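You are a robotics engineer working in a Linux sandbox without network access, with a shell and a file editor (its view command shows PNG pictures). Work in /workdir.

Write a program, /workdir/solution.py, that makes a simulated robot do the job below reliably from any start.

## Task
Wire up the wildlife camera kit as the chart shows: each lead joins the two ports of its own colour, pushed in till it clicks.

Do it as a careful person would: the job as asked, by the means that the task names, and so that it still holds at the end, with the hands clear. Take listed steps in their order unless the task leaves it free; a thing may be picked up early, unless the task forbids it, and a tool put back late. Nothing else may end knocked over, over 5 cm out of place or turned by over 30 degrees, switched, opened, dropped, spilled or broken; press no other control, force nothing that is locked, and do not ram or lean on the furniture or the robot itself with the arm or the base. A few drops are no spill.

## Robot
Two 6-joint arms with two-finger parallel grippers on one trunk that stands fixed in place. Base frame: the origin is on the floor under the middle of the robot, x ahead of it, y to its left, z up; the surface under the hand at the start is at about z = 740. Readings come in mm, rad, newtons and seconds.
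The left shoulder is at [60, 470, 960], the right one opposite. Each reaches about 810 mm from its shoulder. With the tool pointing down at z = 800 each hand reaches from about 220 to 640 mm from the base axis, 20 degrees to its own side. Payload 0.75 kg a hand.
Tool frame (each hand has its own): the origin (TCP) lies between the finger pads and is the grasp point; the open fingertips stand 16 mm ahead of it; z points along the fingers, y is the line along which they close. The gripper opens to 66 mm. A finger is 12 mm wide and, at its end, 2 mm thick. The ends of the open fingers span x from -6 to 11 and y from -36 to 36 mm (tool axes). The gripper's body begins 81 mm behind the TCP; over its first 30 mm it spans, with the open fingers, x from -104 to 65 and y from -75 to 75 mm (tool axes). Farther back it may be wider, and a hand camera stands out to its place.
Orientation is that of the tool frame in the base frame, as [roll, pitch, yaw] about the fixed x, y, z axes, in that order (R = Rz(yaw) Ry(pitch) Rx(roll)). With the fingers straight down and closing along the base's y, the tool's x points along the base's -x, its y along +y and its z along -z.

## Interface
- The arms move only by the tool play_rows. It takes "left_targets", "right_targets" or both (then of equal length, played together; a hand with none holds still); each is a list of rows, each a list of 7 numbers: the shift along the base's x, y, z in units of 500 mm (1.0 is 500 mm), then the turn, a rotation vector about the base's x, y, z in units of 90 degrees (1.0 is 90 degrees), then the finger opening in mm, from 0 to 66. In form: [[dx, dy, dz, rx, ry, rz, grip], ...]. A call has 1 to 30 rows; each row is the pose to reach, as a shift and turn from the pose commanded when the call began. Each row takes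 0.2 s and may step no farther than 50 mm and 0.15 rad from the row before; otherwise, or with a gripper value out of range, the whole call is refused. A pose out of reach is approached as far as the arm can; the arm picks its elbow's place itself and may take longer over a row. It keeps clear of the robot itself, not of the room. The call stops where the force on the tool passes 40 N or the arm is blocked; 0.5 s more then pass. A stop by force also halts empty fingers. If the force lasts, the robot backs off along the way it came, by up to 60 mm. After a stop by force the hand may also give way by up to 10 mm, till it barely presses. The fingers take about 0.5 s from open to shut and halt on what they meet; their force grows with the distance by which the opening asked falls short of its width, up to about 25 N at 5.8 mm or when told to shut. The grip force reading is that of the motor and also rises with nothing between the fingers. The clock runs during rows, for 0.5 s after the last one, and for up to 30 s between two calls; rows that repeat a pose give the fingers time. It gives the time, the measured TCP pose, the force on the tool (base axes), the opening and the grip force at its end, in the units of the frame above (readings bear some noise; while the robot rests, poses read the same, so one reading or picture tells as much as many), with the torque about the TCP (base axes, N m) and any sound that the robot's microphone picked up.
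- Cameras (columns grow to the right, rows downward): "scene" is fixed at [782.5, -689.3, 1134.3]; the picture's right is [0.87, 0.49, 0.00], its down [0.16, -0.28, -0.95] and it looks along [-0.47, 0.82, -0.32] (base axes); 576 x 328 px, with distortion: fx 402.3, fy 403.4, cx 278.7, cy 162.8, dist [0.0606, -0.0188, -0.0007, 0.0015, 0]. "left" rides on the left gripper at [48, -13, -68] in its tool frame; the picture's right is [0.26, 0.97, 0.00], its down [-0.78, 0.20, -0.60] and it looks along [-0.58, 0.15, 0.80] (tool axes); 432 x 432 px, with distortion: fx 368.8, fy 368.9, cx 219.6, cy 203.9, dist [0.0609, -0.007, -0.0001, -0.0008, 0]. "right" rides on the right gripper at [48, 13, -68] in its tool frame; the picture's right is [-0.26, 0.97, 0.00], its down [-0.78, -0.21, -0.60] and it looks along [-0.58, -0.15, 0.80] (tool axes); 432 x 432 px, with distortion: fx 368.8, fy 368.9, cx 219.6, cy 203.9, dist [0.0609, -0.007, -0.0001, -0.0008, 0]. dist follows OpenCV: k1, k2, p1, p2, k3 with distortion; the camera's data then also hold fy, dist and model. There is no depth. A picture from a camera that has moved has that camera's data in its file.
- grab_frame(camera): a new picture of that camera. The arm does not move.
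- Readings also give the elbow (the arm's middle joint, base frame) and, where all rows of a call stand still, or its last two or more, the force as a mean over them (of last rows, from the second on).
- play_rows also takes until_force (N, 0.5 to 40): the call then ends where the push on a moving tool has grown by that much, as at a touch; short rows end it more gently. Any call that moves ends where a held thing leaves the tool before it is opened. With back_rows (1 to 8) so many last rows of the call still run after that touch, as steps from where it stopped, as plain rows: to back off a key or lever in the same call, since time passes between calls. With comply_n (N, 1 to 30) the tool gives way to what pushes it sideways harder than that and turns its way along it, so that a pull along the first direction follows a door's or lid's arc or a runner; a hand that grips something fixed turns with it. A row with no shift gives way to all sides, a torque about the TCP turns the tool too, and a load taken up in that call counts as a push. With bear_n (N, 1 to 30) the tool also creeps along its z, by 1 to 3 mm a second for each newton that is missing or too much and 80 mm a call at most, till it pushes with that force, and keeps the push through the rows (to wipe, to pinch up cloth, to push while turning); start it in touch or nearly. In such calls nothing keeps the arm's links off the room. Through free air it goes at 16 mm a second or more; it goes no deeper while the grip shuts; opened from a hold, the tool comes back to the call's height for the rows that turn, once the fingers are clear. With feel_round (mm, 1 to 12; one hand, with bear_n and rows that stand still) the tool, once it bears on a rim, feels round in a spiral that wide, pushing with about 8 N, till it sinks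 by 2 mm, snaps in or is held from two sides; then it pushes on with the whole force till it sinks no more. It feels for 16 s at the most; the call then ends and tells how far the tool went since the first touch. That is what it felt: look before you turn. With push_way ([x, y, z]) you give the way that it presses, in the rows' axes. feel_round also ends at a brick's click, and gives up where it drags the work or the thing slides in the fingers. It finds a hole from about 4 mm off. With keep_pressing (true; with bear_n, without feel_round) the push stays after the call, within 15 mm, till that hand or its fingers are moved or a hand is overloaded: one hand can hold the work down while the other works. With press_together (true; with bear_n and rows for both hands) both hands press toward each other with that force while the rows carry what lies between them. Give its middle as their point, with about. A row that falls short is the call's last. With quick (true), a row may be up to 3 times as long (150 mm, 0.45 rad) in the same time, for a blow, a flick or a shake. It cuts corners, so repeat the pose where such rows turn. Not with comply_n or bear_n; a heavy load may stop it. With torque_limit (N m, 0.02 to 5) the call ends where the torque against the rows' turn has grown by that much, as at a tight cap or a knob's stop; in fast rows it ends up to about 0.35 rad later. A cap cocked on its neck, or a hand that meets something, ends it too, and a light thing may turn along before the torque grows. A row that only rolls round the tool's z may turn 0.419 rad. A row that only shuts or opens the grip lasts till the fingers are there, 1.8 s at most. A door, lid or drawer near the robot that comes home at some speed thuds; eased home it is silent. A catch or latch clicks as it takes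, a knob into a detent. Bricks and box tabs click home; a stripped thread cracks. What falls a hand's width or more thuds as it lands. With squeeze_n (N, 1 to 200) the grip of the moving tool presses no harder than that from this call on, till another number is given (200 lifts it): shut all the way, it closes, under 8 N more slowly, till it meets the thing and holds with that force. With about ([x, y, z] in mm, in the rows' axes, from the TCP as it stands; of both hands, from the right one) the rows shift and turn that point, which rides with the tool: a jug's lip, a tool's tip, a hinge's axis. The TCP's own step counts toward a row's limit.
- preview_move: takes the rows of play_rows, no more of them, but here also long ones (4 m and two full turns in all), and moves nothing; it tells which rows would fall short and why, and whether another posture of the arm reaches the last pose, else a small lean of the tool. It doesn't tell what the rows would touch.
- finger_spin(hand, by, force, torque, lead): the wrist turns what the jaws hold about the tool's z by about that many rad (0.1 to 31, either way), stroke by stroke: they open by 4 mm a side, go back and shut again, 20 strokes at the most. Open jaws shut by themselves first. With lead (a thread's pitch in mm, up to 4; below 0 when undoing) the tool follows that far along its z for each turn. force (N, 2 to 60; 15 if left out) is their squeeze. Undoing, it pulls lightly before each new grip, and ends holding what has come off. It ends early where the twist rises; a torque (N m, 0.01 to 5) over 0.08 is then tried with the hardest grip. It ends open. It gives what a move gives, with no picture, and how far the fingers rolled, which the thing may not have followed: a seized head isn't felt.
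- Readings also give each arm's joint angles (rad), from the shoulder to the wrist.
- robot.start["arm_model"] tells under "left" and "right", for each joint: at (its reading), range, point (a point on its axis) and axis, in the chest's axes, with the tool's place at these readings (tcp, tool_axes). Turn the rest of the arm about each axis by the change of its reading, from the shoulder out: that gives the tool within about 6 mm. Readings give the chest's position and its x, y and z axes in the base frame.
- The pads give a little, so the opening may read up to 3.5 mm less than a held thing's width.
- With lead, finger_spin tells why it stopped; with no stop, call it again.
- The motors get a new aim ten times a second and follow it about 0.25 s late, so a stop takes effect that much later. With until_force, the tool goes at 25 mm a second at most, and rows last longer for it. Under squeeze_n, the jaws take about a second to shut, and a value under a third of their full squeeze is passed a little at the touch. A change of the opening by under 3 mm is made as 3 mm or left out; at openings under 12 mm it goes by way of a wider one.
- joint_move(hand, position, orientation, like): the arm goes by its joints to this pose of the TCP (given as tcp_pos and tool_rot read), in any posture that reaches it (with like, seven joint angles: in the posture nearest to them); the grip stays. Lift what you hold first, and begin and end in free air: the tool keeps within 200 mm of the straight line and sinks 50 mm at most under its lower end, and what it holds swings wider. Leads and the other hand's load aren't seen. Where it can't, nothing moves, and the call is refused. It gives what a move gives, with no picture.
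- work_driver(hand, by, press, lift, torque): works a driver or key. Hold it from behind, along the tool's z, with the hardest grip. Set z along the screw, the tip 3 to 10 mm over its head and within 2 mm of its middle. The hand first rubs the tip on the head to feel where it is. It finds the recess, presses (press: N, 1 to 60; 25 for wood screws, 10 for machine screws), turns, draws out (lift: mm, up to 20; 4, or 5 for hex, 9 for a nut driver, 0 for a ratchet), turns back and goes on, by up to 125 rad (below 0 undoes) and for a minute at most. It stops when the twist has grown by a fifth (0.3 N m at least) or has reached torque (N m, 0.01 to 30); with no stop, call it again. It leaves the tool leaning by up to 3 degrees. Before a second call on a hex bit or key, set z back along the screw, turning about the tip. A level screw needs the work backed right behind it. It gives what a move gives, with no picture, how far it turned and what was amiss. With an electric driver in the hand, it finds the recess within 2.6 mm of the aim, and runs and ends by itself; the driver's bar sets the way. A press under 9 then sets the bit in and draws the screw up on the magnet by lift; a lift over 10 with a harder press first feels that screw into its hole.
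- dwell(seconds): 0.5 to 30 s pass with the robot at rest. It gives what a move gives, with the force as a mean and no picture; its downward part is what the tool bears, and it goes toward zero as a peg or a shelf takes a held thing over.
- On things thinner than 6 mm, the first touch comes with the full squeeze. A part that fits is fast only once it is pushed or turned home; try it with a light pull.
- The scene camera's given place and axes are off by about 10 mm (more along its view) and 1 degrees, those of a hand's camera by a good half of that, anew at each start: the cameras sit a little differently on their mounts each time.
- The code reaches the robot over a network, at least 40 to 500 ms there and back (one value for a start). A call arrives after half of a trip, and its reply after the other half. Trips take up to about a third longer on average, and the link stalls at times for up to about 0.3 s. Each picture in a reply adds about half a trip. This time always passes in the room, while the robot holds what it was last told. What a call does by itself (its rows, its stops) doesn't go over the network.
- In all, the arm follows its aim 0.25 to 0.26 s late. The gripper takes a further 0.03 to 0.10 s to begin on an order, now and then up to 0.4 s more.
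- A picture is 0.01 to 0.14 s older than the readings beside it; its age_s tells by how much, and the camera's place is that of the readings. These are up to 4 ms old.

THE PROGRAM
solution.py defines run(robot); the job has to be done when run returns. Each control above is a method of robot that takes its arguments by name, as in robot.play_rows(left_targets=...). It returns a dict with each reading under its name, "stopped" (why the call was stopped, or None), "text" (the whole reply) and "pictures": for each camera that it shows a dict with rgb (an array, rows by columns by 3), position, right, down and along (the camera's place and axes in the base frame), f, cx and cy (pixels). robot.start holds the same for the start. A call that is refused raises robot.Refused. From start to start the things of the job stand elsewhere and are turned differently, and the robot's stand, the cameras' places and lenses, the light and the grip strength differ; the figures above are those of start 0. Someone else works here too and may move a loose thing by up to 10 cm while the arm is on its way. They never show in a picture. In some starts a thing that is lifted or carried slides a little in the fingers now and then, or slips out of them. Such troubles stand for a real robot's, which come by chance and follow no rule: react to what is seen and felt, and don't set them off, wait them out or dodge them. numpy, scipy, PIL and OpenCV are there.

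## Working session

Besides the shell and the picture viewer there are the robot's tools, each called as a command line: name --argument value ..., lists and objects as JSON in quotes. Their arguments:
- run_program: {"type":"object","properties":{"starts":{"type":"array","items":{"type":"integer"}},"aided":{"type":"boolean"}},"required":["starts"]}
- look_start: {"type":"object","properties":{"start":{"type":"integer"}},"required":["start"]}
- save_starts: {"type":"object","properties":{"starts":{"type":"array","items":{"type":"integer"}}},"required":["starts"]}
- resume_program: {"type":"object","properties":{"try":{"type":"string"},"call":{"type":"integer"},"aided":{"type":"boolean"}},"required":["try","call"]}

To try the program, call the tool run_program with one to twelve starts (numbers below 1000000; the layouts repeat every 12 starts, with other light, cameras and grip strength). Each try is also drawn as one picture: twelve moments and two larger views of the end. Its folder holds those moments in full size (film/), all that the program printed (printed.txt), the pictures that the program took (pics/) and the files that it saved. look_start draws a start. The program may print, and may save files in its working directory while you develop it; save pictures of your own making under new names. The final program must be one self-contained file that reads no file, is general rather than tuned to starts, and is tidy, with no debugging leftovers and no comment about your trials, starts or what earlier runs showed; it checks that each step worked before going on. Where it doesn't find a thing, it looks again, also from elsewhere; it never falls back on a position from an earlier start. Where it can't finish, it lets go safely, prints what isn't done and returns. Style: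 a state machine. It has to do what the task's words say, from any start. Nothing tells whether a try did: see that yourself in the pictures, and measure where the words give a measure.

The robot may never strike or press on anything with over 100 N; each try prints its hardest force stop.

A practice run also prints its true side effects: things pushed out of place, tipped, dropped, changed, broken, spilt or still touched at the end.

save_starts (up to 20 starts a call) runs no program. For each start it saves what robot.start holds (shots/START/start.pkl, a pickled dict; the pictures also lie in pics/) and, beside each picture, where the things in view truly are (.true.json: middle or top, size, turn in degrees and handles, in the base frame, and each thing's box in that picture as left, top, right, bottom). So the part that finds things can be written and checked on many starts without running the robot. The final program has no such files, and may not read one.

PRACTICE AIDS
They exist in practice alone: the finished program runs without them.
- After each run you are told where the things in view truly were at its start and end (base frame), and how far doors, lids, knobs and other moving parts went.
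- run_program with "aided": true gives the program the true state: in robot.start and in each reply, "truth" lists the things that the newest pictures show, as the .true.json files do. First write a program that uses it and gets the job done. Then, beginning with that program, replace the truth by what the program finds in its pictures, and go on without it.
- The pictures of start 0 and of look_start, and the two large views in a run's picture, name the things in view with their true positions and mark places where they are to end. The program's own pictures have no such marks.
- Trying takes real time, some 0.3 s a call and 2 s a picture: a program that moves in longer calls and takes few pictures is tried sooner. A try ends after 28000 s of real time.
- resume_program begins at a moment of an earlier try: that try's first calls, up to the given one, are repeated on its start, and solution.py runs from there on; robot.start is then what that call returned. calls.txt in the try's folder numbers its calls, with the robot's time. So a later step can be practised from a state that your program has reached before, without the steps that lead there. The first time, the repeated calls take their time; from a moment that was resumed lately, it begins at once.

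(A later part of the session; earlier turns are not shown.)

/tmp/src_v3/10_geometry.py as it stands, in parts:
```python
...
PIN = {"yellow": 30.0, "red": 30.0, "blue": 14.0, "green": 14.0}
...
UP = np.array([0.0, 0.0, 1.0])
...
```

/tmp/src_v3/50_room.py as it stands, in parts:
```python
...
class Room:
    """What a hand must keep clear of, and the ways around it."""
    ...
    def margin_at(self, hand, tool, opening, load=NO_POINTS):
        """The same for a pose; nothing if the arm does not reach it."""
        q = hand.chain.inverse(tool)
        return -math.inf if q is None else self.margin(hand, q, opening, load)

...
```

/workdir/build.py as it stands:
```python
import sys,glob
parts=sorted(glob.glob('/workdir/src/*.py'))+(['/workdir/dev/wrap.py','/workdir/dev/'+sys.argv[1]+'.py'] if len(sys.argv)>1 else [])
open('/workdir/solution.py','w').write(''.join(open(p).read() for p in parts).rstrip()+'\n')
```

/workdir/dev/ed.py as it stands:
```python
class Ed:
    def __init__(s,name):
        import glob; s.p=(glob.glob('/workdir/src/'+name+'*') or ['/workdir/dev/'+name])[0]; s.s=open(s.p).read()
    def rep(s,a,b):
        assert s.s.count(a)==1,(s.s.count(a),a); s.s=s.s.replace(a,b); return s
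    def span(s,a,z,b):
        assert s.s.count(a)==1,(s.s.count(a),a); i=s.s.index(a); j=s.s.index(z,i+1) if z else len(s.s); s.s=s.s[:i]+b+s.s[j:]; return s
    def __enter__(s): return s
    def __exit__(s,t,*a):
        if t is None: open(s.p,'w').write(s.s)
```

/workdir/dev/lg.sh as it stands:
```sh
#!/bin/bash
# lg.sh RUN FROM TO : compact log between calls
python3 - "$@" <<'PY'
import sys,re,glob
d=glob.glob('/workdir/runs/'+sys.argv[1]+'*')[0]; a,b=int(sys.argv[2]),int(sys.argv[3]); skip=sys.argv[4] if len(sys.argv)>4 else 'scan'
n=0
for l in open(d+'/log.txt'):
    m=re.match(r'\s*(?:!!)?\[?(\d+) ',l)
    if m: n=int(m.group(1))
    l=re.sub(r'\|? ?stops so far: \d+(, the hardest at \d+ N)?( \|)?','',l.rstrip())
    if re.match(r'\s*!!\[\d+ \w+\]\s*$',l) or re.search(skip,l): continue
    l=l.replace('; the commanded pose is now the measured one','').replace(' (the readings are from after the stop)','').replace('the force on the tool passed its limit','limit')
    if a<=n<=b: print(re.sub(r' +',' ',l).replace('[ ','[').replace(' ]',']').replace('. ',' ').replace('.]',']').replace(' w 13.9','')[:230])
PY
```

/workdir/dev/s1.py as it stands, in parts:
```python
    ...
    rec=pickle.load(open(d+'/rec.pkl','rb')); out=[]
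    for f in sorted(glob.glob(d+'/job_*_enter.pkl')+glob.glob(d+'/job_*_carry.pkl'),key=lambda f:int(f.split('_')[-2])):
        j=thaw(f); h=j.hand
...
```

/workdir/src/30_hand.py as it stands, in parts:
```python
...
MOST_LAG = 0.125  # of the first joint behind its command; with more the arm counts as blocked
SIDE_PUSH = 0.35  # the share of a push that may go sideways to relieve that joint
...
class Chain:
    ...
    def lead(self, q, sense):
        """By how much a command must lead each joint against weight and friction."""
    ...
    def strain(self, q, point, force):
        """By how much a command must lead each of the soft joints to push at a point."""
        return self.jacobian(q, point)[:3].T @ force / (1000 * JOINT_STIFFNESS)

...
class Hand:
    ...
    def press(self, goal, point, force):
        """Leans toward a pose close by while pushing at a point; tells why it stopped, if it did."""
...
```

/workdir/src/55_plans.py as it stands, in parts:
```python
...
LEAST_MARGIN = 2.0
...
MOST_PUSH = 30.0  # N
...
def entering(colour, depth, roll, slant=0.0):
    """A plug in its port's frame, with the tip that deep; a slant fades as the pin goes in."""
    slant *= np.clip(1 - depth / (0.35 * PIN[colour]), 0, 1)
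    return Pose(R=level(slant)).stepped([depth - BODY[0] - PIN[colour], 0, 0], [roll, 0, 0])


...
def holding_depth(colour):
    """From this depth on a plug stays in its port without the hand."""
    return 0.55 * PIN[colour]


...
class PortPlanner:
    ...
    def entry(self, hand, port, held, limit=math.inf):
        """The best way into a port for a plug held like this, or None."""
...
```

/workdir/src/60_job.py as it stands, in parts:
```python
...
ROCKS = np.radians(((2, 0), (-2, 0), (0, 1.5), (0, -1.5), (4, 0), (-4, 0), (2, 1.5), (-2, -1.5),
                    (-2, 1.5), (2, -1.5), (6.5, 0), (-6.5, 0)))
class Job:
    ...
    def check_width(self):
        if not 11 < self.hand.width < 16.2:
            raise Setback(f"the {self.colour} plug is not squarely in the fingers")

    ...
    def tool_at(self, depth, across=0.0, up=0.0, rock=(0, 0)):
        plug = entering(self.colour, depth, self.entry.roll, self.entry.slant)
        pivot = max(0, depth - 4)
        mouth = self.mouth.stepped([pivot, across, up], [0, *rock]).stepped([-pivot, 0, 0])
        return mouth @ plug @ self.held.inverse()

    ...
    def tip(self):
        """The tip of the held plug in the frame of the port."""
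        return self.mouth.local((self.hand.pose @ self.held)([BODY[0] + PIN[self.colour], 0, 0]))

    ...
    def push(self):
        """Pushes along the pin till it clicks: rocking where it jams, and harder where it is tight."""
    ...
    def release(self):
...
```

resume_program --try "034_start38" --call 333

```text
start 38: the program ran to its end; ended at 481 s after 15 calls; force stops 0; side effects: wild yellow lead b is still touched; picture: runs/035_start38/film.png
truly, at the start (base frame, mm): blue lead middle [361.0, -27.0, 744.0]; blue plug middle [250.0, 84.0, 747.0], turned -49.0 degrees; blue plug middle [472.0, -138.0, 747.0], turned -45.0 degrees; yellow lead middle [317.0, 149.0, 743.0]; yellow plug middle [211.0, 333.0, 747.0], turned -66.0 degrees; yellow plug middle [424.0, -36.0, 747.0], turned -65.0 degrees; red lead middle [349.0, 106.0, 746.0]; red plug middle [218.0, 206.0, 747.0], turned -83.0 degrees; red plug middle [483.0, 9.0, 747.0], turned -49.0 degrees; green lead middle [389.0, 92.0, 743.0]; green plug middle [254.0, 240.0, 748.0], turned -33.0 degrees; green plug middle [515.0, -66.0, 747.0], turned -53.0 degrees
truly, at the end (base frame, mm): blue lead middle [361.0, -27.0, 744.0]; blue plug middle [250.0, 84.0, 747.0], turned -49.0 degrees; blue plug middle [472.0, -138.0, 747.0], turned -45.0 degrees; yellow lead middle [240.0, 215.0, 758.0]; yellow plug middle [229.0, 371.0, 776.0], turned 134.0 degrees; yellow plug middle [392.0, 207.0, 776.0], turned 141.0 degrees; red lead middle [311.0, 169.0, 762.0]; red plug middle [317.0, 282.0, 776.0], turned 145.0 degrees; red plug middle [425.0, 175.0, 776.0], turned 140.0 degrees; green lead middle [331.0, 88.0, 745.0]; green plug middle [196.0, 234.0, 747.0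], turned -175.0 degrees; green plug middle [483.0, -48.0, 747.0], turned 9.0 degrees; wiring chart middle [771.0, 350.0, 873.0], turned -39.0 degrees
342 0.06 0 (0, 0) [18.4 -0.1 -0.1] [-10.3   3.2   0.1]  False
343 0.1 0 (0, 0) [18.4 -0.2 -0.1] [-17.   -0.3  -1.5]  False
344 0.125 0 (0, 0) [18.7 -0.1  0.2] [-18.5   2.4  -0.5]  False
345 0.125 0 (0, 0) [19.   0.2  0.5] [-18.8   4.1  -1.6]  False
346 0.125 0.1 (0, 0) [21.7  0.   0.3] [-18.3   6.1   3. ]  False
347 0.125 -0.1 (0, 0) [26.   0.5 -0.2] [-19.8 -10.7  -5.6]  True
[26.1  0.4 -0.2]
calls 348 sim 481 real 18 s cpu 1
```

```bash
cd /workdir
python3 - <<'E'
import sys; sys.path.insert(0,'dev')
from ed import Ed
with Ed('30') as e:
    e.rep('''        lag = q - now + self.chain.lead(q, self.sense) + self.trim + self.chain.strain(q, point, force)
        if abs(lag[0]) > MOST_LAG:
            aside = self.chain.strain(q, point, SIDE_PUSH * np.cross(UP, force))
            lag -= aside * np.clip((lag[0] - math.copysign(MOST_LAG, lag[0])) / aside[0], -1, 1)
''','''        ahead, aside = (self.chain.strain(q, point, push) for push in (force, np.cross(UP, force)))
        lag = q - now + self.chain.lead(q, self.sense) + self.trim + ahead
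        if abs(lag[0]) > MOST_LAG:
            # Pushing sideways adds friction, which pays only as far as it relieves the first joint.
            share = SIDE_PUSH * min(1.0, abs(aside[0] / ahead[0]))
            lag -= aside * np.clip((lag[0] - math.copysign(MOST_LAG, lag[0])) / aside[0], -share, share)
''')
with Ed('60') as e:
    e.rep('''                    (-2, 1.5), (2, -1.5), (6.5, 0), (-6.5, 0)))
''','''                    (-2, 1.5), (2, -1.5), (6.5, 0), (-6.5, 0)))
WRIGGLE = 0.09  # how far a tight plug is turned to and fro about its pin
''')
    e.rep('''    def tool_at(self, depth, across=0.0, up=0.0, rock=(0, 0)):
        plug = entering(self.colour, depth, self.entry.roll, self.entry.slant)
''','''    def tool_at(self, depth, across=0.0, up=0.0, rock=(0, 0), roll=0.0):
        plug = entering(self.colour, depth, self.entry.roll + roll, self.entry.slant)
''')
    e.span('''    def push(self):''','''    def release(self):''','''    def push(self):
        """Pushes along the pin till it clicks: rocking where it jams, wriggling where it is tight."""
        hand, pin, force, stalls = self.hand, PIN[self.colour], 2.0, 0
        rock, rocks, roll = np.zeros(2), list(ROCKS), WRIGGLE
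        self.room, hand.clicked = Room(self.site, self.port), False
        while not hand.clicked and stalls < 7 and self.tip[0] < pin + 4:
            depth, across, up = self.tip
            holds, roll = depth > holding_depth(self.colour), -roll
            self.port.plug = entering(self.colour, min(depth, pin), self.entry.roll)
            # The harder the push, the less of it comes from aiming ahead, which also bears sideways.
            spot = depth + np.interp(force, (4.5, 7, 15), (4, 2, 1)), across / 2, up / 2
            goal, turned = self.tool_at(*spot, rock), self.tool_at(*spot, rock, roll)
            if holds and depth < pin - 3 and self.room.margin_at(hand, goal, 0) < LEAST_MARGIN:
                break
            if holds and force > 9 and self.room.margin_at(hand, turned, 0) > LEAST_MARGIN:
                goal = turned
            if self.port.bottomed and depth > pin - 4 and force > 25:
                hand.clicked = True  # it has stayed home, so it cannot click again
                break
            stopped = hand.press(goal, self.mouth.p, force * self.mouth.R[:, 0])
            self.check_width()
            if self.tip[0] - depth > 1.0:
                continue
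            if force > 6 and rocks and not holds:
                rock, force = rocks.pop(0), force + 0.5
                continue
            if stopped or force >= MOST_PUSH:
                rock, stalls = ROCKS[stalls] / 2, stalls + 1
            force = min(force + 2.5, MOST_PUSH)
        return self.release

''')
    e.rep('hand.clicked and depth > PIN[self.colour] - 4','hand.clicked and depth > PIN[self.colour] - 6')
E
for r in 034_start41 034_start38 034_start42 034_start45 030_start15; do ls runs/$r/job_*_enter.pkl | sed 's/.*job_//; s/_enter.pkl//' | sort -n | tr '\n' ' '; echo; done
```

```text
69 108 153 207 266 310 362 403 
63 102 201 299 448 485 530 575 
83 133 182 217 259 299 352 403 
90 126 170 222 269 315 362 401 
102 143 241 290 417 454 492 649 
```

```bash
cd /workdir; cat > dev/RESUME <<'E'
/workdir/runs/034_start41/job_153_enter.pkl 5
/workdir/runs/034_start38/job_299_enter.pkl 5
/workdir/runs/034_start38/job_102_enter.pkl 5
/workdir/runs/034_start42/job_83_enter.pkl 5
E
python3 build.py full
```

```text
(no output)
```

resume_program --try "034_start41" --call 153

```text
start 41: the program ran to its end; ended at 274 s after 29 calls; force stops 0; side effects: none; picture: runs/036_start41/film.png
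truly, at the start (base frame, mm): blue lead middle [260.0, -36.0, 744.0]; blue plug middle [260.0, 121.0, 747.0], turned -93.0 degrees; blue plug middle [260.0, -193.0, 747.0], turned -90.0 degrees; yellow lead middle [305.0, 30.0, 743.0]; yellow plug middle [340.0, -182.0, 747.0], turned -80.0 degrees; red lead middle [377.0, -50.0, 744.0]; red plug middle [377.0, 115.0, 747.0], turned -89.0 degrees; red plug middle [377.0, -215.0, 747.0], turned -94.0 degrees; green lead middle [429.0, -28.0, 743.0]; green plug middle [415.0, 178.0, 747.0], turned -93.0 degrees; green plug middle [443.0, -235.0, 747.0], turned -90.0 degrees
truly, at the end (base frame, mm): blue lead middle [260.0, -36.0, 744.0]; blue plug middle [260.0, 121.0, 747.0], turned -93.0 degrees; blue plug middle [260.0, -193.0, 747.0], turned -90.0 degrees; yellow lead middle [305.0, 30.0, 743.0]; yellow plug middle [269.0, 242.0, 747.0], turned -87.0 degrees; red lead middle [395.0, -26.0, 753.0]; red plug middle [387.0, 106.0, 750.0], turned -176.0 degrees; red plug middle [475.0, -27.0, 776.0], turned -93.0 degrees; green lead middle [398.0, -204.0, 763.0]; green plug middle [465.0, -119.0, 776.0], turned 18.0 degrees; green plug middle [466.0, -355.0, 776.0], turned 151.0 degrees; wiring chart middle [768.0, -64.0, 873.0], turned -103.0 degrees
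watchdog
setbacks 0
calls 182 sim 274 real 51 s cpu 1
```

resume_program --try "034_start38" --call 299

```text
start 38: the program ran to its end; ended at 463 s after 31 calls; force stops 0; side effects: none; picture: runs/037_start38/film.png
truly, at the start (base frame, mm): blue lead middle [361.0, -27.0, 744.0]; blue plug middle [250.0, 84.0, 747.0], turned -49.0 degrees; blue plug middle [472.0, -138.0, 747.0], turned -45.0 degrees; yellow lead middle [317.0, 149.0, 743.0]; yellow plug middle [211.0, 333.0, 747.0], turned -66.0 degrees; yellow plug middle [424.0, -36.0, 747.0], turned -65.0 degrees; red lead middle [349.0, 106.0, 746.0]; red plug middle [218.0, 206.0, 747.0], turned -83.0 degrees; red plug middle [483.0, 9.0, 747.0], turned -49.0 degrees; green lead middle [389.0, 92.0, 743.0]; green plug middle [254.0, 240.0, 748.0], turned -33.0 degrees; green plug middle [515.0, -66.0, 747.0], turned -53.0 degrees
truly, at the end (base frame, mm): blue lead middle [361.0, -27.0, 744.0]; blue plug middle [250.0, 84.0, 747.0], turned -49.0 degrees; blue plug middle [472.0, -138.0, 747.0], turned -45.0 degrees; yellow lead middle [241.0, 215.0, 759.0]; yellow plug middle [229.0, 371.0, 776.0], turned 134.0 degrees; yellow plug middle [393.0, 208.0, 776.0], turned 135.0 degrees; red lead middle [312.0, 168.0, 762.0]; red plug middle [317.0, 282.0, 776.0], turned 131.0 degrees; red plug middle [425.0, 175.0, 776.0], turned 140.0 degrees; green lead middle [332.0, 88.0, 745.0]; green plug middle [197.0, 234.0, 747.0], turned -170.0 degrees; green plug middle [484.0, -48.0, 747.0], turned 10.0 degrees; wiring chart middle [771.0, 350.0, 873.0], turned -39.0 degrees
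watchdog
setbacks 0
calls 330 sim 463 real 50 s cpu 1
```

resume_program --try "034_start42" --call 83

```text
start 42: the program ran to its end; ended at 159 s after 29 calls; force stops 0; side effects: none; picture: runs/038_start42/film.png
truly, at the start (base frame, mm): blue plug middle [274.0, 95.0, 747.0], turned -94.0 degrees; yellow lead middle [302.0, 116.0, 743.0]; yellow plug middle [277.0, 330.0, 747.0], turned -90.0 degrees; yellow plug middle [327.0, -97.0, 747.0], turned -84.0 degrees; red lead middle [450.0, 54.0, 744.0]; red plug middle [450.0, 219.0, 747.0], turned -89.0 degrees; red plug middle [450.0, -111.0, 747.0], turned -93.0 degrees; green lead middle [402.0, 38.0, 743.0]; green plug middle [407.0, 245.0, 747.0], turned -98.0 degrees; green plug middle [397.0, -169.0, 747.0], turned -95.0 degrees
truly, at the end (base frame, mm): blue plug middle [274.0, 95.0, 747.0], turned -94.0 degrees; yellow lead middle [302.0, 116.0, 743.0]; yellow plug middle [277.0, 330.0, 747.0], turned -90.0 degrees; yellow plug middle [327.0, -97.0, 747.0], turned -84.0 degrees; red lead middle [366.0, 159.0, 753.0]; red plug middle [355.0, 314.0, 747.0], turned 6.0 degrees; red plug middle [475.0, 73.0, 776.0], turned 93.0 degrees; green lead middle [402.0, 38.0, 743.0]; green plug middle [407.0, 245.0, 747.0], turned -98.0 degrees; green plug middle [397.0, -169.0, 747.0], turned -94.0 degrees; wiring chart middle [761.0, 14.0, 873.0], turned -105.0 degrees
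watchdog
setbacks 0
calls 112 sim 159 real 30 s cpu 1
```

```bash
cd /workdir; for r in 036 037 038; do dev/lg.sh $r 0 999 "track|sight|F \S+ \S+ \S+ w [0-9. ]*$|tip \[ *-" | cut -c1-90 | sed 's/ w 1[34]\.[0-9]//'; done
```

```text
[153 0s] enter red right
 159 tip [1.4 -0.1 -0.3] F [-4.6 -5.9 1.2]
 160 tip [0.5 0.5 -2.4] F [-5.3 -7 2.6]
 161 tip [2.5 -0.4 0.2] F [5.2 9.1 -3.6] ff 1
 162 tip [6.5 0.1 0.5] F [-6.4 -7.4 1.9] ff 2
[162 250s] push red right
 163 tip [9.9 0.3 -0.3] F [-9.1 -10.6 1.8] ff 2
 164 tip [11 0.2 -0.5] F [-10.1 -8.6 4.4] ff 2
 165 tip [11.1 0.3 -0.6] F [-7.9 -5.4 2.8] ff 2
 166 tip [11.8 0.7 -1.2] F [-2.3 6.2 4] ff 4
 167 tip [12 0.6 -1] F [-2.1 9 -5] ff 7
 168 tip [12.7 0.1 -0.7] F [-15.8 -9.3 2] ff 7
 169 tip [17.5 -0.5 0.2] F [2.6 14.1 -5.4] ff 8
 170 tip [18.1 -0.6 0.4] F [-16 -10.3 1.4] ff 8
 171 tip [18.9 -0.2 0.2] F [-17.4 -9.7 1] ff 10
 172 tip [19.6 -0.1 0.2] F [-6.3 8.3 -2.9] ff 13
 173 tip [20.2 -0.6 1.8] F [-22.9 -11.1 2.1] ff 15
 174 tip [21.2 0.2 0.8] F [-9.4 5.1 -3.1] ff 18
 175 tip [24.6 -0.3 1.5] F [-23.4 -9.5 1.7] ff 18
 176 tip [27.4 -0.1 1.1] F [-8.4 6.7 -4.1] ff 18
 177 tip [29.7 -0.3 1.1] F [-26.4 -10.1 1.5] ff 18
 !![178 play_rows] heard: snap
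 178 tip [32.1 -0.1 1.1] F [-10.1 6.2 -3.5] ff 18
[178 269s] release red right
 179 tip [31.4 -0 1.7] F [-2.4 -3.7 -2.1] ff 0
 180 tip [31.4 -0 1.7] F [-0.1 -1.5 -2.9] ff 0
 182 released [-15 0 0]r[0 0 0] True
[182 274s] choose red right
>> watchdog
>> calls 182 sim 274 real 51 s cpu 1
[299 0s] enter yellow left
 305 tip [0.1 -1 0.9] F [0.3 5.1 2]
 306 tip [0.1 -0.3 -0.7] F [-1.1 0.7 3.4]
 308 tip [1 -0.1 -0.4] F [-4 -6.2 -2.1] ff 1
 309 tip [8 0.8 0.9] F [0.1 3 -2] ff 2
[309 438s] push yellow left
 310 tip [9.2 -0.3 -0.4] F [-4.2 -5.5 -4.9] ff 2
 311 tip [9.3 -0.3 -0.4] F [-4.4 -6.2 -3] ff 2
 312 tip [10.2 -0.3 -0.2] F [-6.2 0.3 -0.8] ff 4
 313 tip [10.7 -0.4 -0.1] F [-7 5 -0.5] ff 7
 314 tip [12 -0.2 -0.5] F [-8.8 -6.1 -4.3] ff 8
 315 tip [11.9 -0.3 -0.6] F [-8.8 -6.4 -3.3] ff 8
 316 tip [16.8 -0.3 0.4] F [-6.1 5.4 2.6] ff 8
 317 tip [16.8 -0.4 0.3] F [-9.5 -7.7 -3.2] ff 8
 318 tip [16.9 -0.6 0.5] F [-11.7 -5.8 -1.3] ff 10
 319 tip [18.2 -0.9 1.4] F [-11 6.6 3.5] ff 13
 320 tip [18.4 -0.7 0.3] F [-14.4 -5 -0.2] ff 13
 321 tip [19.2 -1 0.9] F [-14.2 7.2 7.6] ff 16
 322 tip [20.1 -0.2 0.7] F [-19.2 -8.4 -3] ff 18
 323 tip [22.5 -0.9 1.7] F [-17.5 5.5 3.8] ff 20
 324 tip [25.6 -0.2 0.7] F [-20.4 -8.3 -4.1] ff 20
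 325 tip [27.9 -0.7 2] F [-17.5 6.5 2.9] ff 20
 !![326 play_rows] heard: snap
 326 tip [29.9 -0.1 1.3] F [-22.5 -10.3 -4.1] ff 20
[326 458s] release yellow left
 327 tip [29.9 0 1.4] F [0.5 3.3 -4] ff 0
 328 tip [30 -0.1 1.4] F [-1.4 -0.6 -2.3] ff 0
 330 released [-15 0 0]r[0 0 0] True
[330 463s] choose yellow left
>> watchdog
>> calls 330 sim 463 real 50 s cpu 1
[83 0s] enter red left
 90 tip [0.8 -0.7 -0.3] F [-4.6 5.8 2.1]
 91 tip [2.1 -1.1 -0.9] F [-5.5 6.2 2.5]
 92 tip [3.8 0.5 -0.1] F [0.6 -0.3 -2.8] ff 1
 93 tip [8.8 0.8 0.3] F [-6 5.6 1.5] ff 2
[93 138s] push red left
 94 tip [11.5 -0.2 -0.2] F [-9.5 9.9 4.2] ff 2
 95 tip [12.1 -1 -1] F [-12.5 10.7 5.2] ff 2
 96 tip [12.7 -0.8 -0.7] F [-10.4 5.4 3] ff 4
 97 tip [14.6 -0.7 -0.7] F [-3 -4.9 -3.2] ff 7
 98 tip [16.4 -0.4 -0.7] F [-9.8 5.1 0.6] ff 7
 99 tip [17.9 -0.4 -0.8] F [-13.3 8.1 1.1] ff 7
 100 tip [18.2 -0.5 -0.7] F [-14.6 8.7 1.8] ff 7
 101 tip [19 -0.3 -0.7] F [-14.3 8 1.4] ff 10
 102 tip [19.7 -0.2 -1.2] F [-8 -5.8 -2.3] ff 12
 103 tip [20.7 0.4 -0.4] F [-24 10.5 1.9] ff 14
 104 tip [21.5 -0 -1.5] F [-13.1 -4.6 -2.4] ff 17
 105 tip [23.7 0.8 -0.5] F [-25.6 9.3 1.2] ff 20
 106 tip [25.9 -0 -1] F [-12.6 -4.6 -5.2] ff 20
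 107 tip [28.4 0.7 -0.3] F [-24.9 10.1 2.1] ff 20
 !![108 play_rows] heard: snap
 108 tip [31.8 -0.1 -1] F [-13.2 -2.2 -3] ff 20
[108 154s] release red left
 109 tip [31.5 -0.9 -1.1] F [-0.2 0.4 -0.4] ff 0
 110 tip [31.5 -1 -1] F [2.3 -1.9 -0.6] ff 0
 112 released [-15 0 0]r[0 0 0] True
[112 159s] choose red left
>> watchdog
>> calls 112 sim 159 real 30 s cpu 1
```

```bash
cd /workdir && ls && ls dev src && wc -l src/*.py && cat build.py && cat dev/RESUME; rm -f dev/RESUME
```

```text
build.py
dev
pics
runs
shots
solution.py
src
start0
dev:
RESUME
a1.py
a10.py
a11.py
a12.py
a13.py
a14.py
a15.py
a16.py
a17.py
a18.py
a19.py
a2.py
a20.py
a21.py
a22.py
a23.py
a24.py
a25.py
a26.py
a27.py
a3.py
a4.py
a5.py
a6.py
a7.py
a8.py
a9.py
b1.py
b2.py
b3.py
b4.py
b5.py
ba_006_start0.pkl
ba_006_start18.pkl
ba_006_start3.pkl
base.py
c1.py
c2.py
c3.py
c4.py
c5.py
c6.py
cam.py
devices.py
draw.py
e11.py
e12.py
e5.py
e6.py
e7.py
e8.py
e9.py
ed.py
exp1.py
exp2.py
exp3.py
exp4.py
full.py
kin.py
lg.sh
lib.py
mov.py
obs_006_start0.pkl
obs_006_start18.pkl
obs_006_start3.pkl
ortho.py
p1.py
p2.py
pics.py
rr.py
s1.py
sheet.py
sm.py
spring.py
survey.py
v1.py
v2.py
vis.py
wrap.py
x1.py

src:
10_geometry.py
20_vision.py
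30_hand.py
40_site.py
50_room.py
55_plans.py
60_job.py
   134 src/10_geometry.py
   376 src/20_vision.py
   283 src/30_hand.py
   170 src/40_site.py
   153 src/50_room.py
   381 src/55_plans.py
   664 src/60_job.py
  2161 total
import sys,glob
parts=sorted(glob.glob('/workdir/src/*.py'))+(['/workdir/dev/wrap.py','/workdir/dev/'+sys.argv[1]+'.py'] if len(sys.argv)>1 else [])
open('/workdir/solution.py','w').write(''.join(open(p).read() for p in parts).rstrip()+'\n')
/workdir/runs/034_start41/job_153_enter.pkl 5
/workdir/runs/034_start38/job_299_enter.pkl 5
/workdir/runs/034_start38/job_102_enter.pkl 5
/workdir/runs/034_start42/job_83_enter.pkl 5
```

```bash
cd /workdir && cat src/10_geometry.py src/20_vision.py
```

```text
"""Wires up the wildlife camera kit: each lead is plugged into the two ports of its own colour.

Lengths are in mm and angles in rad. A plug's frame has its origin in the middle of the body and
x along the pin; a port's frame has its origin in the hole's mouth, x into the hole and z up.
"""
import contextlib
import copy
import functools
import itertools
import math
from collections import Counter, namedtuple

import cv2
import numpy as np
from scipy.spatial.transform import Rotation

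SIDES = ("left", "right")
COLOURS = ("yellow", "red", "blue", "green")

# The kit.
TABLE_Z = 740.0
PORT_Z = TABLE_Z + 36.0
RING_RADIUS = 13.0
BODY = np.array([15.0, 7.5, 7.5])  # half sizes of a plug's body
BODY_ROUNDING = 3.0
LYING_Z = TABLE_Z + BODY[2]
CABLE_Z = TABLE_Z + 2.5
PIN = {"yellow": 30.0, "red": 30.0, "blue": 14.0, "green": 14.0}
SPAN = {"yellow": 410.0, "red": 310.0, "blue": 310.0, "green": 410.0}  # from body to body

UP = np.array([0.0, 0.0, 1.0])
NO_POINTS = np.zeros((0, 3))


# ---------------------------------------------------------------------------------- geometry

def unit(vector):
    return vector / np.linalg.norm(vector, axis=-1, keepdims=True)


def wrap(angle):
    return (angle + math.pi) % math.tau - math.pi


def turn(vector):
    """The rotation matrix of a rotation vector."""
    return cv2.Rodrigues(np.array(vector, float))[0]


def turn_of(matrix):
    """The rotation vector of a rotation matrix."""
    return cv2.Rodrigues(np.array(matrix, float))[0].ravel()


def level(yaw):
    return turn([0.0, 0.0, yaw])


def squared_up(matrix):
    u, _, vt = np.linalg.svd(np.array(matrix, float))
    return u @ vt


def tool_axes(heading, tilt):
    """Fingers down and closing across the heading, with their tips leaning toward it by tilt."""
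    return level(heading) @ turn([0.0, math.pi - tilt, 0.0])


def heading_of(axes):
    """The heading of a frame, taken from its y axis so that a tilt does not matter."""
    return math.atan2(-axes[0, 1], axes[1, 1])


def direction(heading):
    return np.array([math.cos(heading), math.sin(heading), 0.0])


def pointing(spot, toward):
    """The level frame at a spot whose x axis points toward another."""
    return Pose(spot, level(math.atan2(toward[1] - spot[1], toward[0] - spot[0])))


def righted(frame, share):
    """A frame without its roll, and with only that share of its pitch."""
    x, y, z = frame.R[:, 0]
    return Pose(frame.p, level(math.atan2(y, x)) @ turn([0.0, -share * math.asin(z), 0.0]))


def distance(a, b):
    return np.linalg.norm(np.subtract(a, b), axis=-1)


def grid(*axes):
    return np.array(list(itertools.product(*axes)), float)


class Pose:
    """A rigid frame. Calling it carries points from the frame into its parent."""

    def __init__(self, p=(0, 0, 0), R=np.eye(3)):
        self.p, self.R = np.array(p, float), R

    def __call__(self, points):
        return self.p + np.asarray(points, float) @ self.R.T

    def __matmul__(self, other):
        return Pose(self(other.p), self.R @ other.R)

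    def inverse(self):
        return Pose(-self.p @ self.R, self.R.T)

    def local(self, points):
        return (np.asarray(points, float) - self.p) @ self.R

    def moved(self, shift, rotation=(0, 0, 0)):
        """Shifted and turned about its origin, in the parent's axes."""
        return Pose(self.p + shift, turn(rotation) @ self.R)

    def stepped(self, shift, rotation=(0, 0, 0)):
        """Shifted and turned in its own axes."""
        return self @ Pose(shift, turn(rotation))

    def at_height(self, z):
        return Pose([self.p[0], self.p[1], z], self.R)

    def way_to(self, other):
        """The shift and the rotation vector that lead to the other frame, in the parent's axes."""
        return np.r_[other.p - self.p, turn_of(other.R @ self.R.T)]

    @property
    def heading(self):
        return heading_of(self.R)


# ------------------------------------------------------------------------------------ vision

HUES = {"yellow": (49, 9), "red": (2, 11), "blue": (219, 11), "green": (130, 26)}
LEAST_SATURATION = {"yellow": 0.48, "red": 0.55, "blue": 0.47, "green": 0.33}
SHEEN = 0.6  # pixels along the rim of a plug in which gloss hides its colour
CIRCLE = np.array([(0, math.cos(k * math.tau / 48), math.sin(k * math.tau / 48)) for k in range(48)])

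# Points of a model's outline, their outward normals in the picture, and the edges found there.
Edges = namedtuple("Edges", "points normals pixels")
Fit = namedtuple("Fit", "pose edges share rms spread")


def sample(image, pixels):
    pixels = np.asarray(pixels, np.float32)
    if not pixels.size:
        return np.zeros(pixels.shape[:-1])
    rows = pixels.reshape(-1, pixels.shape[-2], 2)
    values = cv2.remap(image, rows, None, cv2.INTER_LINEAR, borderMode=cv2.BORDER_REPLICATE)
    return values.reshape(pixels.shape[:-1])


class View:
    """An undistorted, white-balanced picture with the pose of its camera."""

    def __init__(self, picture):
        axes = squared_up(np.column_stack([picture[k] for k in ("right", "down", "along")]))
        self.pose = Pose(picture["position"], axes)
        self.focal = np.array([picture["f"], picture.get("fy", picture["f"])], float)
        self.centre = np.array([picture["cx"], picture["cy"]], float)
        lens = np.vstack([np.column_stack([np.diag(self.focal), self.centre]), UP])
        distortion = np.array(picture.get("dist", np.zeros(5)), float)
        rgb = cv2.undistort(np.ascontiguousarray(picture["rgb"][..., :3]), lens, distortion)
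        rgb = cv2.GaussianBlur(rgb.astype(np.float32), (0, 0), 0.8)
        top = rgb.max(2)
        grey = (top > 60) & (top < 240) & (top - rgb.min(2) < 0.3 * top)
        cast = np.median(rgb[grey], 0) if grey.sum() > 2000 else np.ones(3)
        self.rgb = (rgb * (cast.mean() / cast) ** 0.8).astype(np.float32)
        self.hsv = cv2.cvtColor(self.rgb / 255, cv2.COLOR_RGB2HSV)
        self.size = np.array(rgb.shape[1::-1])
        self.bloom = 0.25  # pixels by which a coloured patch looks too wide

    def project(self, points):
        local = self.pose.local(points)
        return local[..., :2] / np.maximum(local[..., 2:], 1e-3) * self.focal + self.centre

    def scale(self, points):
        """Pixels per mm at these points."""
        return self.focal[0] / np.maximum(self.pose.local(points)[..., 2], 1e-3)

    def at_height(self, pixels, z):
        """Where the rays through these pixels meet a level plane."""
        flat = (np.asarray(pixels, float) - self.centre) / self.focal
        rays = np.concatenate([flat, np.ones_like(flat[..., :1])], -1) @ self.pose.R.T
        return self.pose.p + rays * (z - self.pose.p[2]) / np.minimum(rays[..., 2:], -1e-3)

    def shows(self, pixels, margin=4):
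        return ((pixels > margin) & (pixels < self.size - 1 - margin)).all(-1)

    def shadow(self, points):
        """The part of the picture that a convex thing with these corners covers."""
        mask = np.zeros(self.size[::-1], np.float32)
        pixels = np.clip(self.project(points), -4000, 4000).astype(np.int32)
        return cv2.fillConvexPoly(mask, cv2.convexHull(pixels), 1)

    def mask(self, colour):
        hue, width = HUES[colour]
        h, s, v = cv2.split(self.hsv)
        near = np.abs((h - hue + 180) % 360 - 180) < width
        mask = (near & (s > LEAST_SATURATION[colour]) & (s * v > 0.09)).astype(np.float32)
        return cv2.morphologyEx(mask, cv2.MORPH_CLOSE, np.ones((3, 3), np.uint8))

    def others(self, colour):
        """The mask of all the leads' colours but this one."""
        return np.max([self.mask(other) for other in COLOURS if other != colour], 0)

    def strength(self, colour):
        """How much of the colour each pixel holds."""
        r, g, b = cv2.split(self.rgb)
        if colour == "yellow":
            amount = np.minimum(r, g) - b - np.maximum(2 * np.abs(0.9 * r - g) - 0.3 * r, 0)
        else:
            own, *others = {"red": (r, g, b), "green": (g, r, b), "blue": (b, r, g)}[colour]
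            amount = own - np.maximum(*others)
        return np.maximum(amount, 0)

    def patches(self, colour):
        """The mask, grown over the glossy parts next to it, which hold less of the colour."""
        mask, strength = self.mask(colour), self.strength(colour)
        peak = cv2.dilate(cv2.blur(strength * mask, (5, 5)), np.ones((61, 61)))
        return np.maximum(mask, (strength > 0.45 * peak) & (peak > 30))

    def misfit(self, points, edges):
        """Pixels by which points lie outside their edges, and the gradient of that by each point."""
        local = self.pose.local(points)
        lateral = edges.normals * self.focal / local[:, 2:]
        axial = -(lateral * local[:, :2]).sum(1) / local[:, 2]
        error = ((self.project(points) - edges.pixels) * edges.normals).sum(1) + self.bloom
        return error, np.column_stack([lateral, axial]) @ self.pose.R.T


def outward_normals(view, pose, points, tangents, outward):
    pixels = view.project(pose(points))
    along = view.project(pose(points + 0.1 * tangents)) - pixels
    normals = unit(along[:, ::-1] * [1, -1])
    away = view.project(pose(points + 0.1 * outward)) - pixels
    return normals * np.sign((normals * away).sum(1))[:, None]


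def ring_outline(view, pose):
    points = RING_RADIUS * CIRCLE
    return points, outward_normals(view, pose, points, np.cross([1, 0, 0], CIRCLE), CIRCLE)


def plug_outline(view, pose):
    """The silhouette of a plug's body, without the part that its boot and cable may cover."""
    eye = pose.local(view.pose.p)
    corners = grid(*[(-1, 1)] * 3) * (BODY - BODY_ROUNDING)
    pixels = view.project(pose(corners))
    hull = cv2.convexHull(pixels.astype(np.float32), returnPoints=False).ravel()
    starts, ends = corners[hull], corners[np.roll(hull, -1)]
    sides = unit(np.cross(starts - eye, ends - eye))
    sides *= np.sign((sides * starts).sum(1))[:, None]
    rows = list(zip(starts, unit(sides + np.roll(sides, 1, 0))))
    for a, b, side, length in zip(starts, ends, sides, distance(pixels[hull], pixels[np.roll(hull, -1)])):
        count = int(np.clip(length / 4, 1, 12))
        rows += [(a + (k + 0.5) / count * (b - a), side) for k in range(count)]
    cores, outward = np.array(rows).transpose(1, 0, 2)
    points = cores + (BODY_ROUNDING - SHEEN / view.scale(pose.p)) * outward
    sights = unit(points - eye)
    tail = grid(np.arange(-16, -45, -3), [0], [0])
    free = np.linalg.norm(np.cross(tail - eye, sights[:, None]), axis=2).min(1) > 5.2
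    return points[free], outward_normals(view, pose, points, np.cross(sights, outward), outward)[free]


def finger_outline(opening):
    """The outline function of the two fingertips as a hand's own camera sees them."""
    half = opening / 2
    lines = (([-1.3, half, 16], [-0.36, 0.1, -1], 30, [-1, -0.3, 0]),
             ([-1.3, half, 16], [1, 0, 0], 9, [0, -0.5, 1]),
             ([8.6, half + 2, 16], [0.2, 0.43, -1], 16, [1, 0.3, 0]))
    one = np.array([(np.add(start, np.multiply(t, way)), way, outward)
                    for start, way, length, outward in lines for t in np.linspace(1, length, 8)])
    points, tangents, outward = np.concatenate([one, one * [1, -1, 1]]).transpose(1, 0, 2)
    return lambda view, pose: (points, outward_normals(view, pose, points, tangents, outward))


def trace_edges(image, pixels, normals, reach):
    """Along each normal, the place where the image falls off, and whether there is one."""
    steps = np.arange(-reach - 3, reach + 3.01, 0.5)
    profile = sample(image, pixels[:, None] + steps[:, None] * normals[:, None])
    inner, outer, middles = profile[:, :-12], profile[:, 12:], steps[6:-6]
    fall = (profile[:, 4:-8] - profile[:, 8:-4]) * (1 - 0.4 * (middles / reach) ** 2)
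    fall *= (outer < 0.5 * inner) & (inner > 14)
    best = fall.argmax(1)
    window = np.take_along_axis(profile, best[:, None] + np.arange(13), 1)
    high, low = window[:, :3].mean(1, keepdims=True), window[:, -3:].mean(1, keepdims=True)
    filled = np.clip((window[:, 1:-1] - low) / np.maximum(high - low, 1), 0, 1).sum(1)
    return pixels + (middles[best] - 2.75 + 0.5 * filled)[:, None] * normals, fall.max(1) > 6


def align(view, edges, guess, sigmas, state, tolerance):
    """Refines the step from a guessed pose that lays the points on their edges."""
    prior = np.diag(np.asarray(sigmas, float) ** -2)
    for width in tolerance * np.array([2, 2, 1, 1, 1, 1]):
        pose = guess.stepped(state[:3], state[3:])
        points = pose(edges.points)
        error, gradient = view.misfit(points, edges)
        slope = np.hstack([gradient @ guess.R, np.cross(points - pose.p, gradient) @ guess.R])
        weighted = slope.T / (0.6 * (1 + (error / width) ** 2)) ** 2
        information = weighted @ slope + prior
        state = state - np.linalg.solve(information, weighted @ error + prior @ state)
    return state, error, np.sqrt(np.diag(np.linalg.inv(information)))


def fit_outline(view, image, outline, guess, sigmas, reaches=(10, 6, 3, 3), hidden=None, start=None):
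    """The pose near a guess (sigmas along its own axes) at which an outline fits the image."""
    state = np.zeros(6) if start is None else Pose().way_to(guess.inverse() @ start)
    for reach in reaches:
        pose = guess.stepped(state[:3], state[3:])
        points, normals = outline(view, pose)
        pixels = view.project(pose(points))
        visible = view.shows(pixels)
        if hidden is not None and len(points):
            visible &= sample(hidden, pixels) < 0.5
        if visible.sum() < 6:
            return None
        found, good = trace_edges(image, pixels, normals, reach)
        good &= visible & view.shows(found)
        if good.sum() < 6:
            return None
        edges = Edges(points[good], normals[good], found[good])
        state, error, spread = align(view, edges, guess, sigmas, state, max(0.7, reach / 3))
    close = np.abs(error) < 1.3
    if close.sum() < 6:
        return None
    return Fit(guess.stepped(state[:3], state[3:]), Edges(*(part[close] for part in edges)),
               close.sum() / visible.sum(), math.sqrt(np.mean(error[close] ** 2)), spread)


def best_shift(view, image, outline, guess, shifts, gap, hidden=None):
    """The most contrast across an outline at any of these shifts, and the guess so shifted."""
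    points, normals = outline(view, guess)
    pixels = view.project(guess(shifts[:, None] + points))
    contrast = sample(image, pixels - gap * normals) - sample(image, pixels + gap * normals)
    visible = view.shows(pixels, 6) & (True if hidden is None else sample(hidden, pixels) < 0.5)
    contrast = (contrast * visible).mean(1)
    return contrast.max(), guess.stepped(shifts[contrast.argmax()])


def find_rings(view, colour):
    """The middles of all whole port rings of one colour."""
    mask, strength, middles = view.mask(colour).astype(np.uint8), view.strength(colour), []
    for contour in cv2.findContours(mask, cv2.RETR_EXTERNAL, cv2.CHAIN_APPROX_NONE)[0]:
        if len(contour) < 24 or not view.shows(contour[:, 0], 2).all():
            continue
        centre, sizes, _ = cv2.fitEllipse(contour)
        minor, major = sorted(size + 1 for size in sizes)
        area = cv2.contourArea(contour) + 0.55 * len(contour)
        middle = view.at_height(centre, PORT_Z)
        if (minor < 0.3 * major or abs(area / (math.pi * minor * major / 4) - 1) > 0.08
                or not 0.75 < major / 2 / view.scale(middle) / RING_RADIUS < 1.3):
            continue
        around = grid(*[np.linspace(-1, 1, 7)] * 2) * minor
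        hole, ring = (sample(strength, centre + share * around) for share in (0.08, 0.28))
        if hole.min() < 0.8 * np.median(ring):
            middles.append(middle)
    return middles


def ridges(view, mask):
    """The middles of the patches and stripes in a mask, taken to lie on the table, and their radii."""
    depth = cv2.distanceTransform(mask.astype(np.uint8), cv2.DIST_L2, 5)
    rows, columns = np.nonzero((depth >= cv2.dilate(depth, np.ones((5, 5))) - 0.2) & (depth > 1))
    spots = view.at_height(np.column_stack([columns, rows]), LYING_Z)
    scales = view.scale(spots)
    sharp = scales > 0.6
    return spots[sharp], (depth[rows, columns] / scales)[sharp]


def find_plugs(view, colour, plausible):
    """Fits of the plugs of one colour that lie at plausible places on the table, the best first."""
    mask, strength, tried, fits = view.mask(colour), view.strength(colour), [], []
    spots, radii = ridges(view, mask)
    for k in np.argsort(-radii):
        spot, scale = spots[k], view.scale(spots[k])
        if not 4.6 < radii[k] < 14 or any(distance(spot, t) < 12 for t in tried) or not plausible(spot):
            continue
        tried.append(spot)
        shifts = grid(np.arange(-15, 16, 2.5), (-2, 0, 2), [0])
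        contrast, guess = max((best_shift(view, mask, plug_outline, Pose(spot, level(yaw)), shifts, 1.8 * scale)
                               for yaw in np.radians(np.arange(0, 360, 12))), key=lambda pair: pair[0])
        if contrast < 0.4:
            continue
        tail = grid(np.arange(20, 36, 3), [0], [-1])
        ahead, behind = (sample(cv2.dilate(mask, np.ones((3, 3))), view.project(guess(tail * [s, 1, 1]))).mean()
                         for s in (1, -1))
        if ahead > behind:
            guess = guess.stepped([0, 0, 0], [0, 0, math.pi])
        fit = fit_outline(view, strength, plug_outline, guess, [8, 8, 2, 0.05, 0.06, 0.15],
                          (max(3, 4 * scale), max(3, 2 * scale), 3))
        if (fit and fit.share > 0.6 and abs(ahead - behind) > 0.3 and abs(fit.pose.p[2] - LYING_Z - 2) < 10
                and view.shows(view.project(fit.pose(grid((-13, 13), [0], [0])))).all()):
            fits.append(fit)
    fits.sort(key=lambda fit: -fit.share)
    return [fit for k, fit in enumerate(fits)
            if all(distance(fit.pose.p, better.pose.p) > 13 for better in fits[:k])]


def find_cable(view, colour, plugs):
    """Points that have a lead's colour but are not on these plugs, taken to lie on the table."""
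    mask = view.mask(colour)
    for plug in plugs:
        mask *= 1 - view.shadow(plug(grid(*[(-1, 1)] * 3) * (BODY + 2)))
    points = view.at_height(2 * np.argwhere(mask[::2, ::2])[:, ::-1], CABLE_Z)
    return points[view.scale(points) > 0.6]


def crossings(view):
    """For each pair of leads, the area in which the first one is seen to lie across the second."""
    masks = {colour: view.mask(colour) for colour in COLOURS}
    disc = cv2.getStructuringElement(cv2.MORPH_ELLIPSE, (31, 31))
    gaps = {colour: cv2.morphologyEx(cv2.dilate(mask, np.ones((3, 3))), cv2.MORPH_CLOSE, disc)
            - cv2.dilate(mask, np.ones((3, 3))) for colour, mask in masks.items()}
    return Counter({(upper, lower): (masks[upper] * gaps[lower]).sum()
                    for upper, lower in itertools.permutations(COLOURS, 2)})


def follow_cable(points, plug):
    """Frames along the cable behind a plug, x toward it, each with the length of lead up to it."""
    here, length = plug.stepped([-22, 0, 0]).at_height(CABLE_Z), 22.0
    while length < 260:
        x, y, _ = here.local(points).T
        step, bend = np.hypot(x, y), np.abs(np.arctan2(y, -x))
        ahead = (step > 10) & (step < 28) & (bend < 1.0)
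        if not ahead.any():
            return
        spot = points[ahead][np.argmin((step / 12 + 2 * bend)[ahead])]
        for _ in range(2):
            spot = points[distance(points, spot) < 4.5].mean(0)
        here, length = pointing(spot, here.p), length + max(5, distance(spot, here.p))
        yield here, length


def track_cable(view, colour, guess):
    """The frame of a stretch of cable near a guess, or None."""
    mask, lines = view.mask(colour), grid((0, -5, 5), np.arange(-9, 10, 1.5), [0])[:, [1, 0, 2]]
    frames = [guess.stepped([0, y, 0], [0, 0, yaw])
              for y, yaw in grid(np.arange(-12, 12.1, 0.5), np.arange(-4, 5) / 10)]
    filled = sample(mask, np.array([view.project(frame(lines)) for frame in frames]))
    middle, *flanks = filled.reshape(len(frames), 3, -1).mean(2).T
    contrast = middle - np.maximum(*flanks)
    if contrast.max() < 0.6:
        return None
    best = frames[contrast.argmax()]
    steps = [best.way_to(frame) for frame, value in zip(frames, contrast)
             if value > contrast.max() - 0.1 and distance(frame.p, best.p) < 5]
    return best.moved(*np.mean(steps, 0).reshape(2, 3))


def track_plug(view, colour, guess, hidden, sigmas, shifts=NO_POINTS, turns=NO_POINTS):
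    """The fit of a plug near a guess, or None. It is also sought at these shifts and turns."""
    patches, strength, scale, best = view.patches(colour), view.strength(colour), view.scale(guess.p), None
    hidden = hidden + cv2.dilate(view.others(colour), np.ones((7, 7)))
    starts = [best_shift(view, patches, plug_outline, guess.stepped([0, 0, 0], rotation), shifts, 1.5 * scale, hidden)
              for rotation in [np.zeros(3), *turns] if len(shifts)]
    starts[1:] = sorted(starts[1:], key=lambda pair: -pair[0])[:2]
    for start in [start for _, start in starts] + [guess]:
        fit = fit_outline(view, strength, plug_outline, guess, sigmas,
                          (max(3, 2.5 * scale), max(3, 1.5 * scale), 3, 3), hidden, start)
        if fit and len(fit.edges.points) >= 10 and fit.share > 0.55:
            best = better(best, fit, 0.04)
        if best and best.share > 0.92:
            break
    return best


def better(fit, rival, lead):
    """The first fit, unless the rival's outline matches better by this lead."""
    return rival if rival and (not fit or rival.share > fit.share + lead) else fit


def track_ring(view, colour, guess, sigma, hidden):
    """The pose of a partly hidden port near a guess, or None."""
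    shifts = grid([0], *[np.linspace(-3, 3, 13) * sigma] * 2)
    _, start = best_shift(view, view.mask(colour), ring_outline, guess, shifts, 4, hidden)
    fit = fit_outline(view, view.strength(colour), ring_outline, guess, [sigma] * 3 + [0.001, 0.01, 0.01],
                      (8, 5, 3, 3), hidden, start)
    return Pose(fit.pose.p, guess.R) if fit and fit.share > 0.6 and len(fit.edges.points) >= 10 else None


def is_snagged(view, colour, plug):
    """Whether another lead shows on the pin of a plug or on the front of its body."""
    front = view.shadow(plug(grid((8, BODY[0] + PIN[colour]), (-6, 6), (2, 8))))
    return (front * view.others(colour)).sum() > 5 * view.scale(plug.p) ** 2


def finger_shadows(view, opening):
    """What each finger hides in a view of its own hand, the one nearer to the camera first."""
    half = opening / 2
    finger = np.concatenate([grid((-2, 9), (half - 0.3, half + 2), [16.5]),
                             grid((-24, 20), (half + 5, half + 27), [-45])])
    near = math.copysign(1, view.hand.mount.p[1])
    return [view.shadow(view.tool(finger * [1, sign, 1])) for sign in (near, -near)]


def ring_shadow(view, port):
    """Where the ring of a port lies in a view: there a plug has no outline."""
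    rim = port((RING_RADIUS + 1.5) * CIRCLE)
    return view.shadow(rim) * (view.pose.local(rim)[:, 2].min() > 20)


def plug_points(colour):
    """The corners of a plug's body and the tip of its pin."""
    return np.concatenate([grid(*[(-1, 1)] * 3) * BODY, grid([BODY[0] + PIN[colour]], (-2, 2), (-2, 2))])
```

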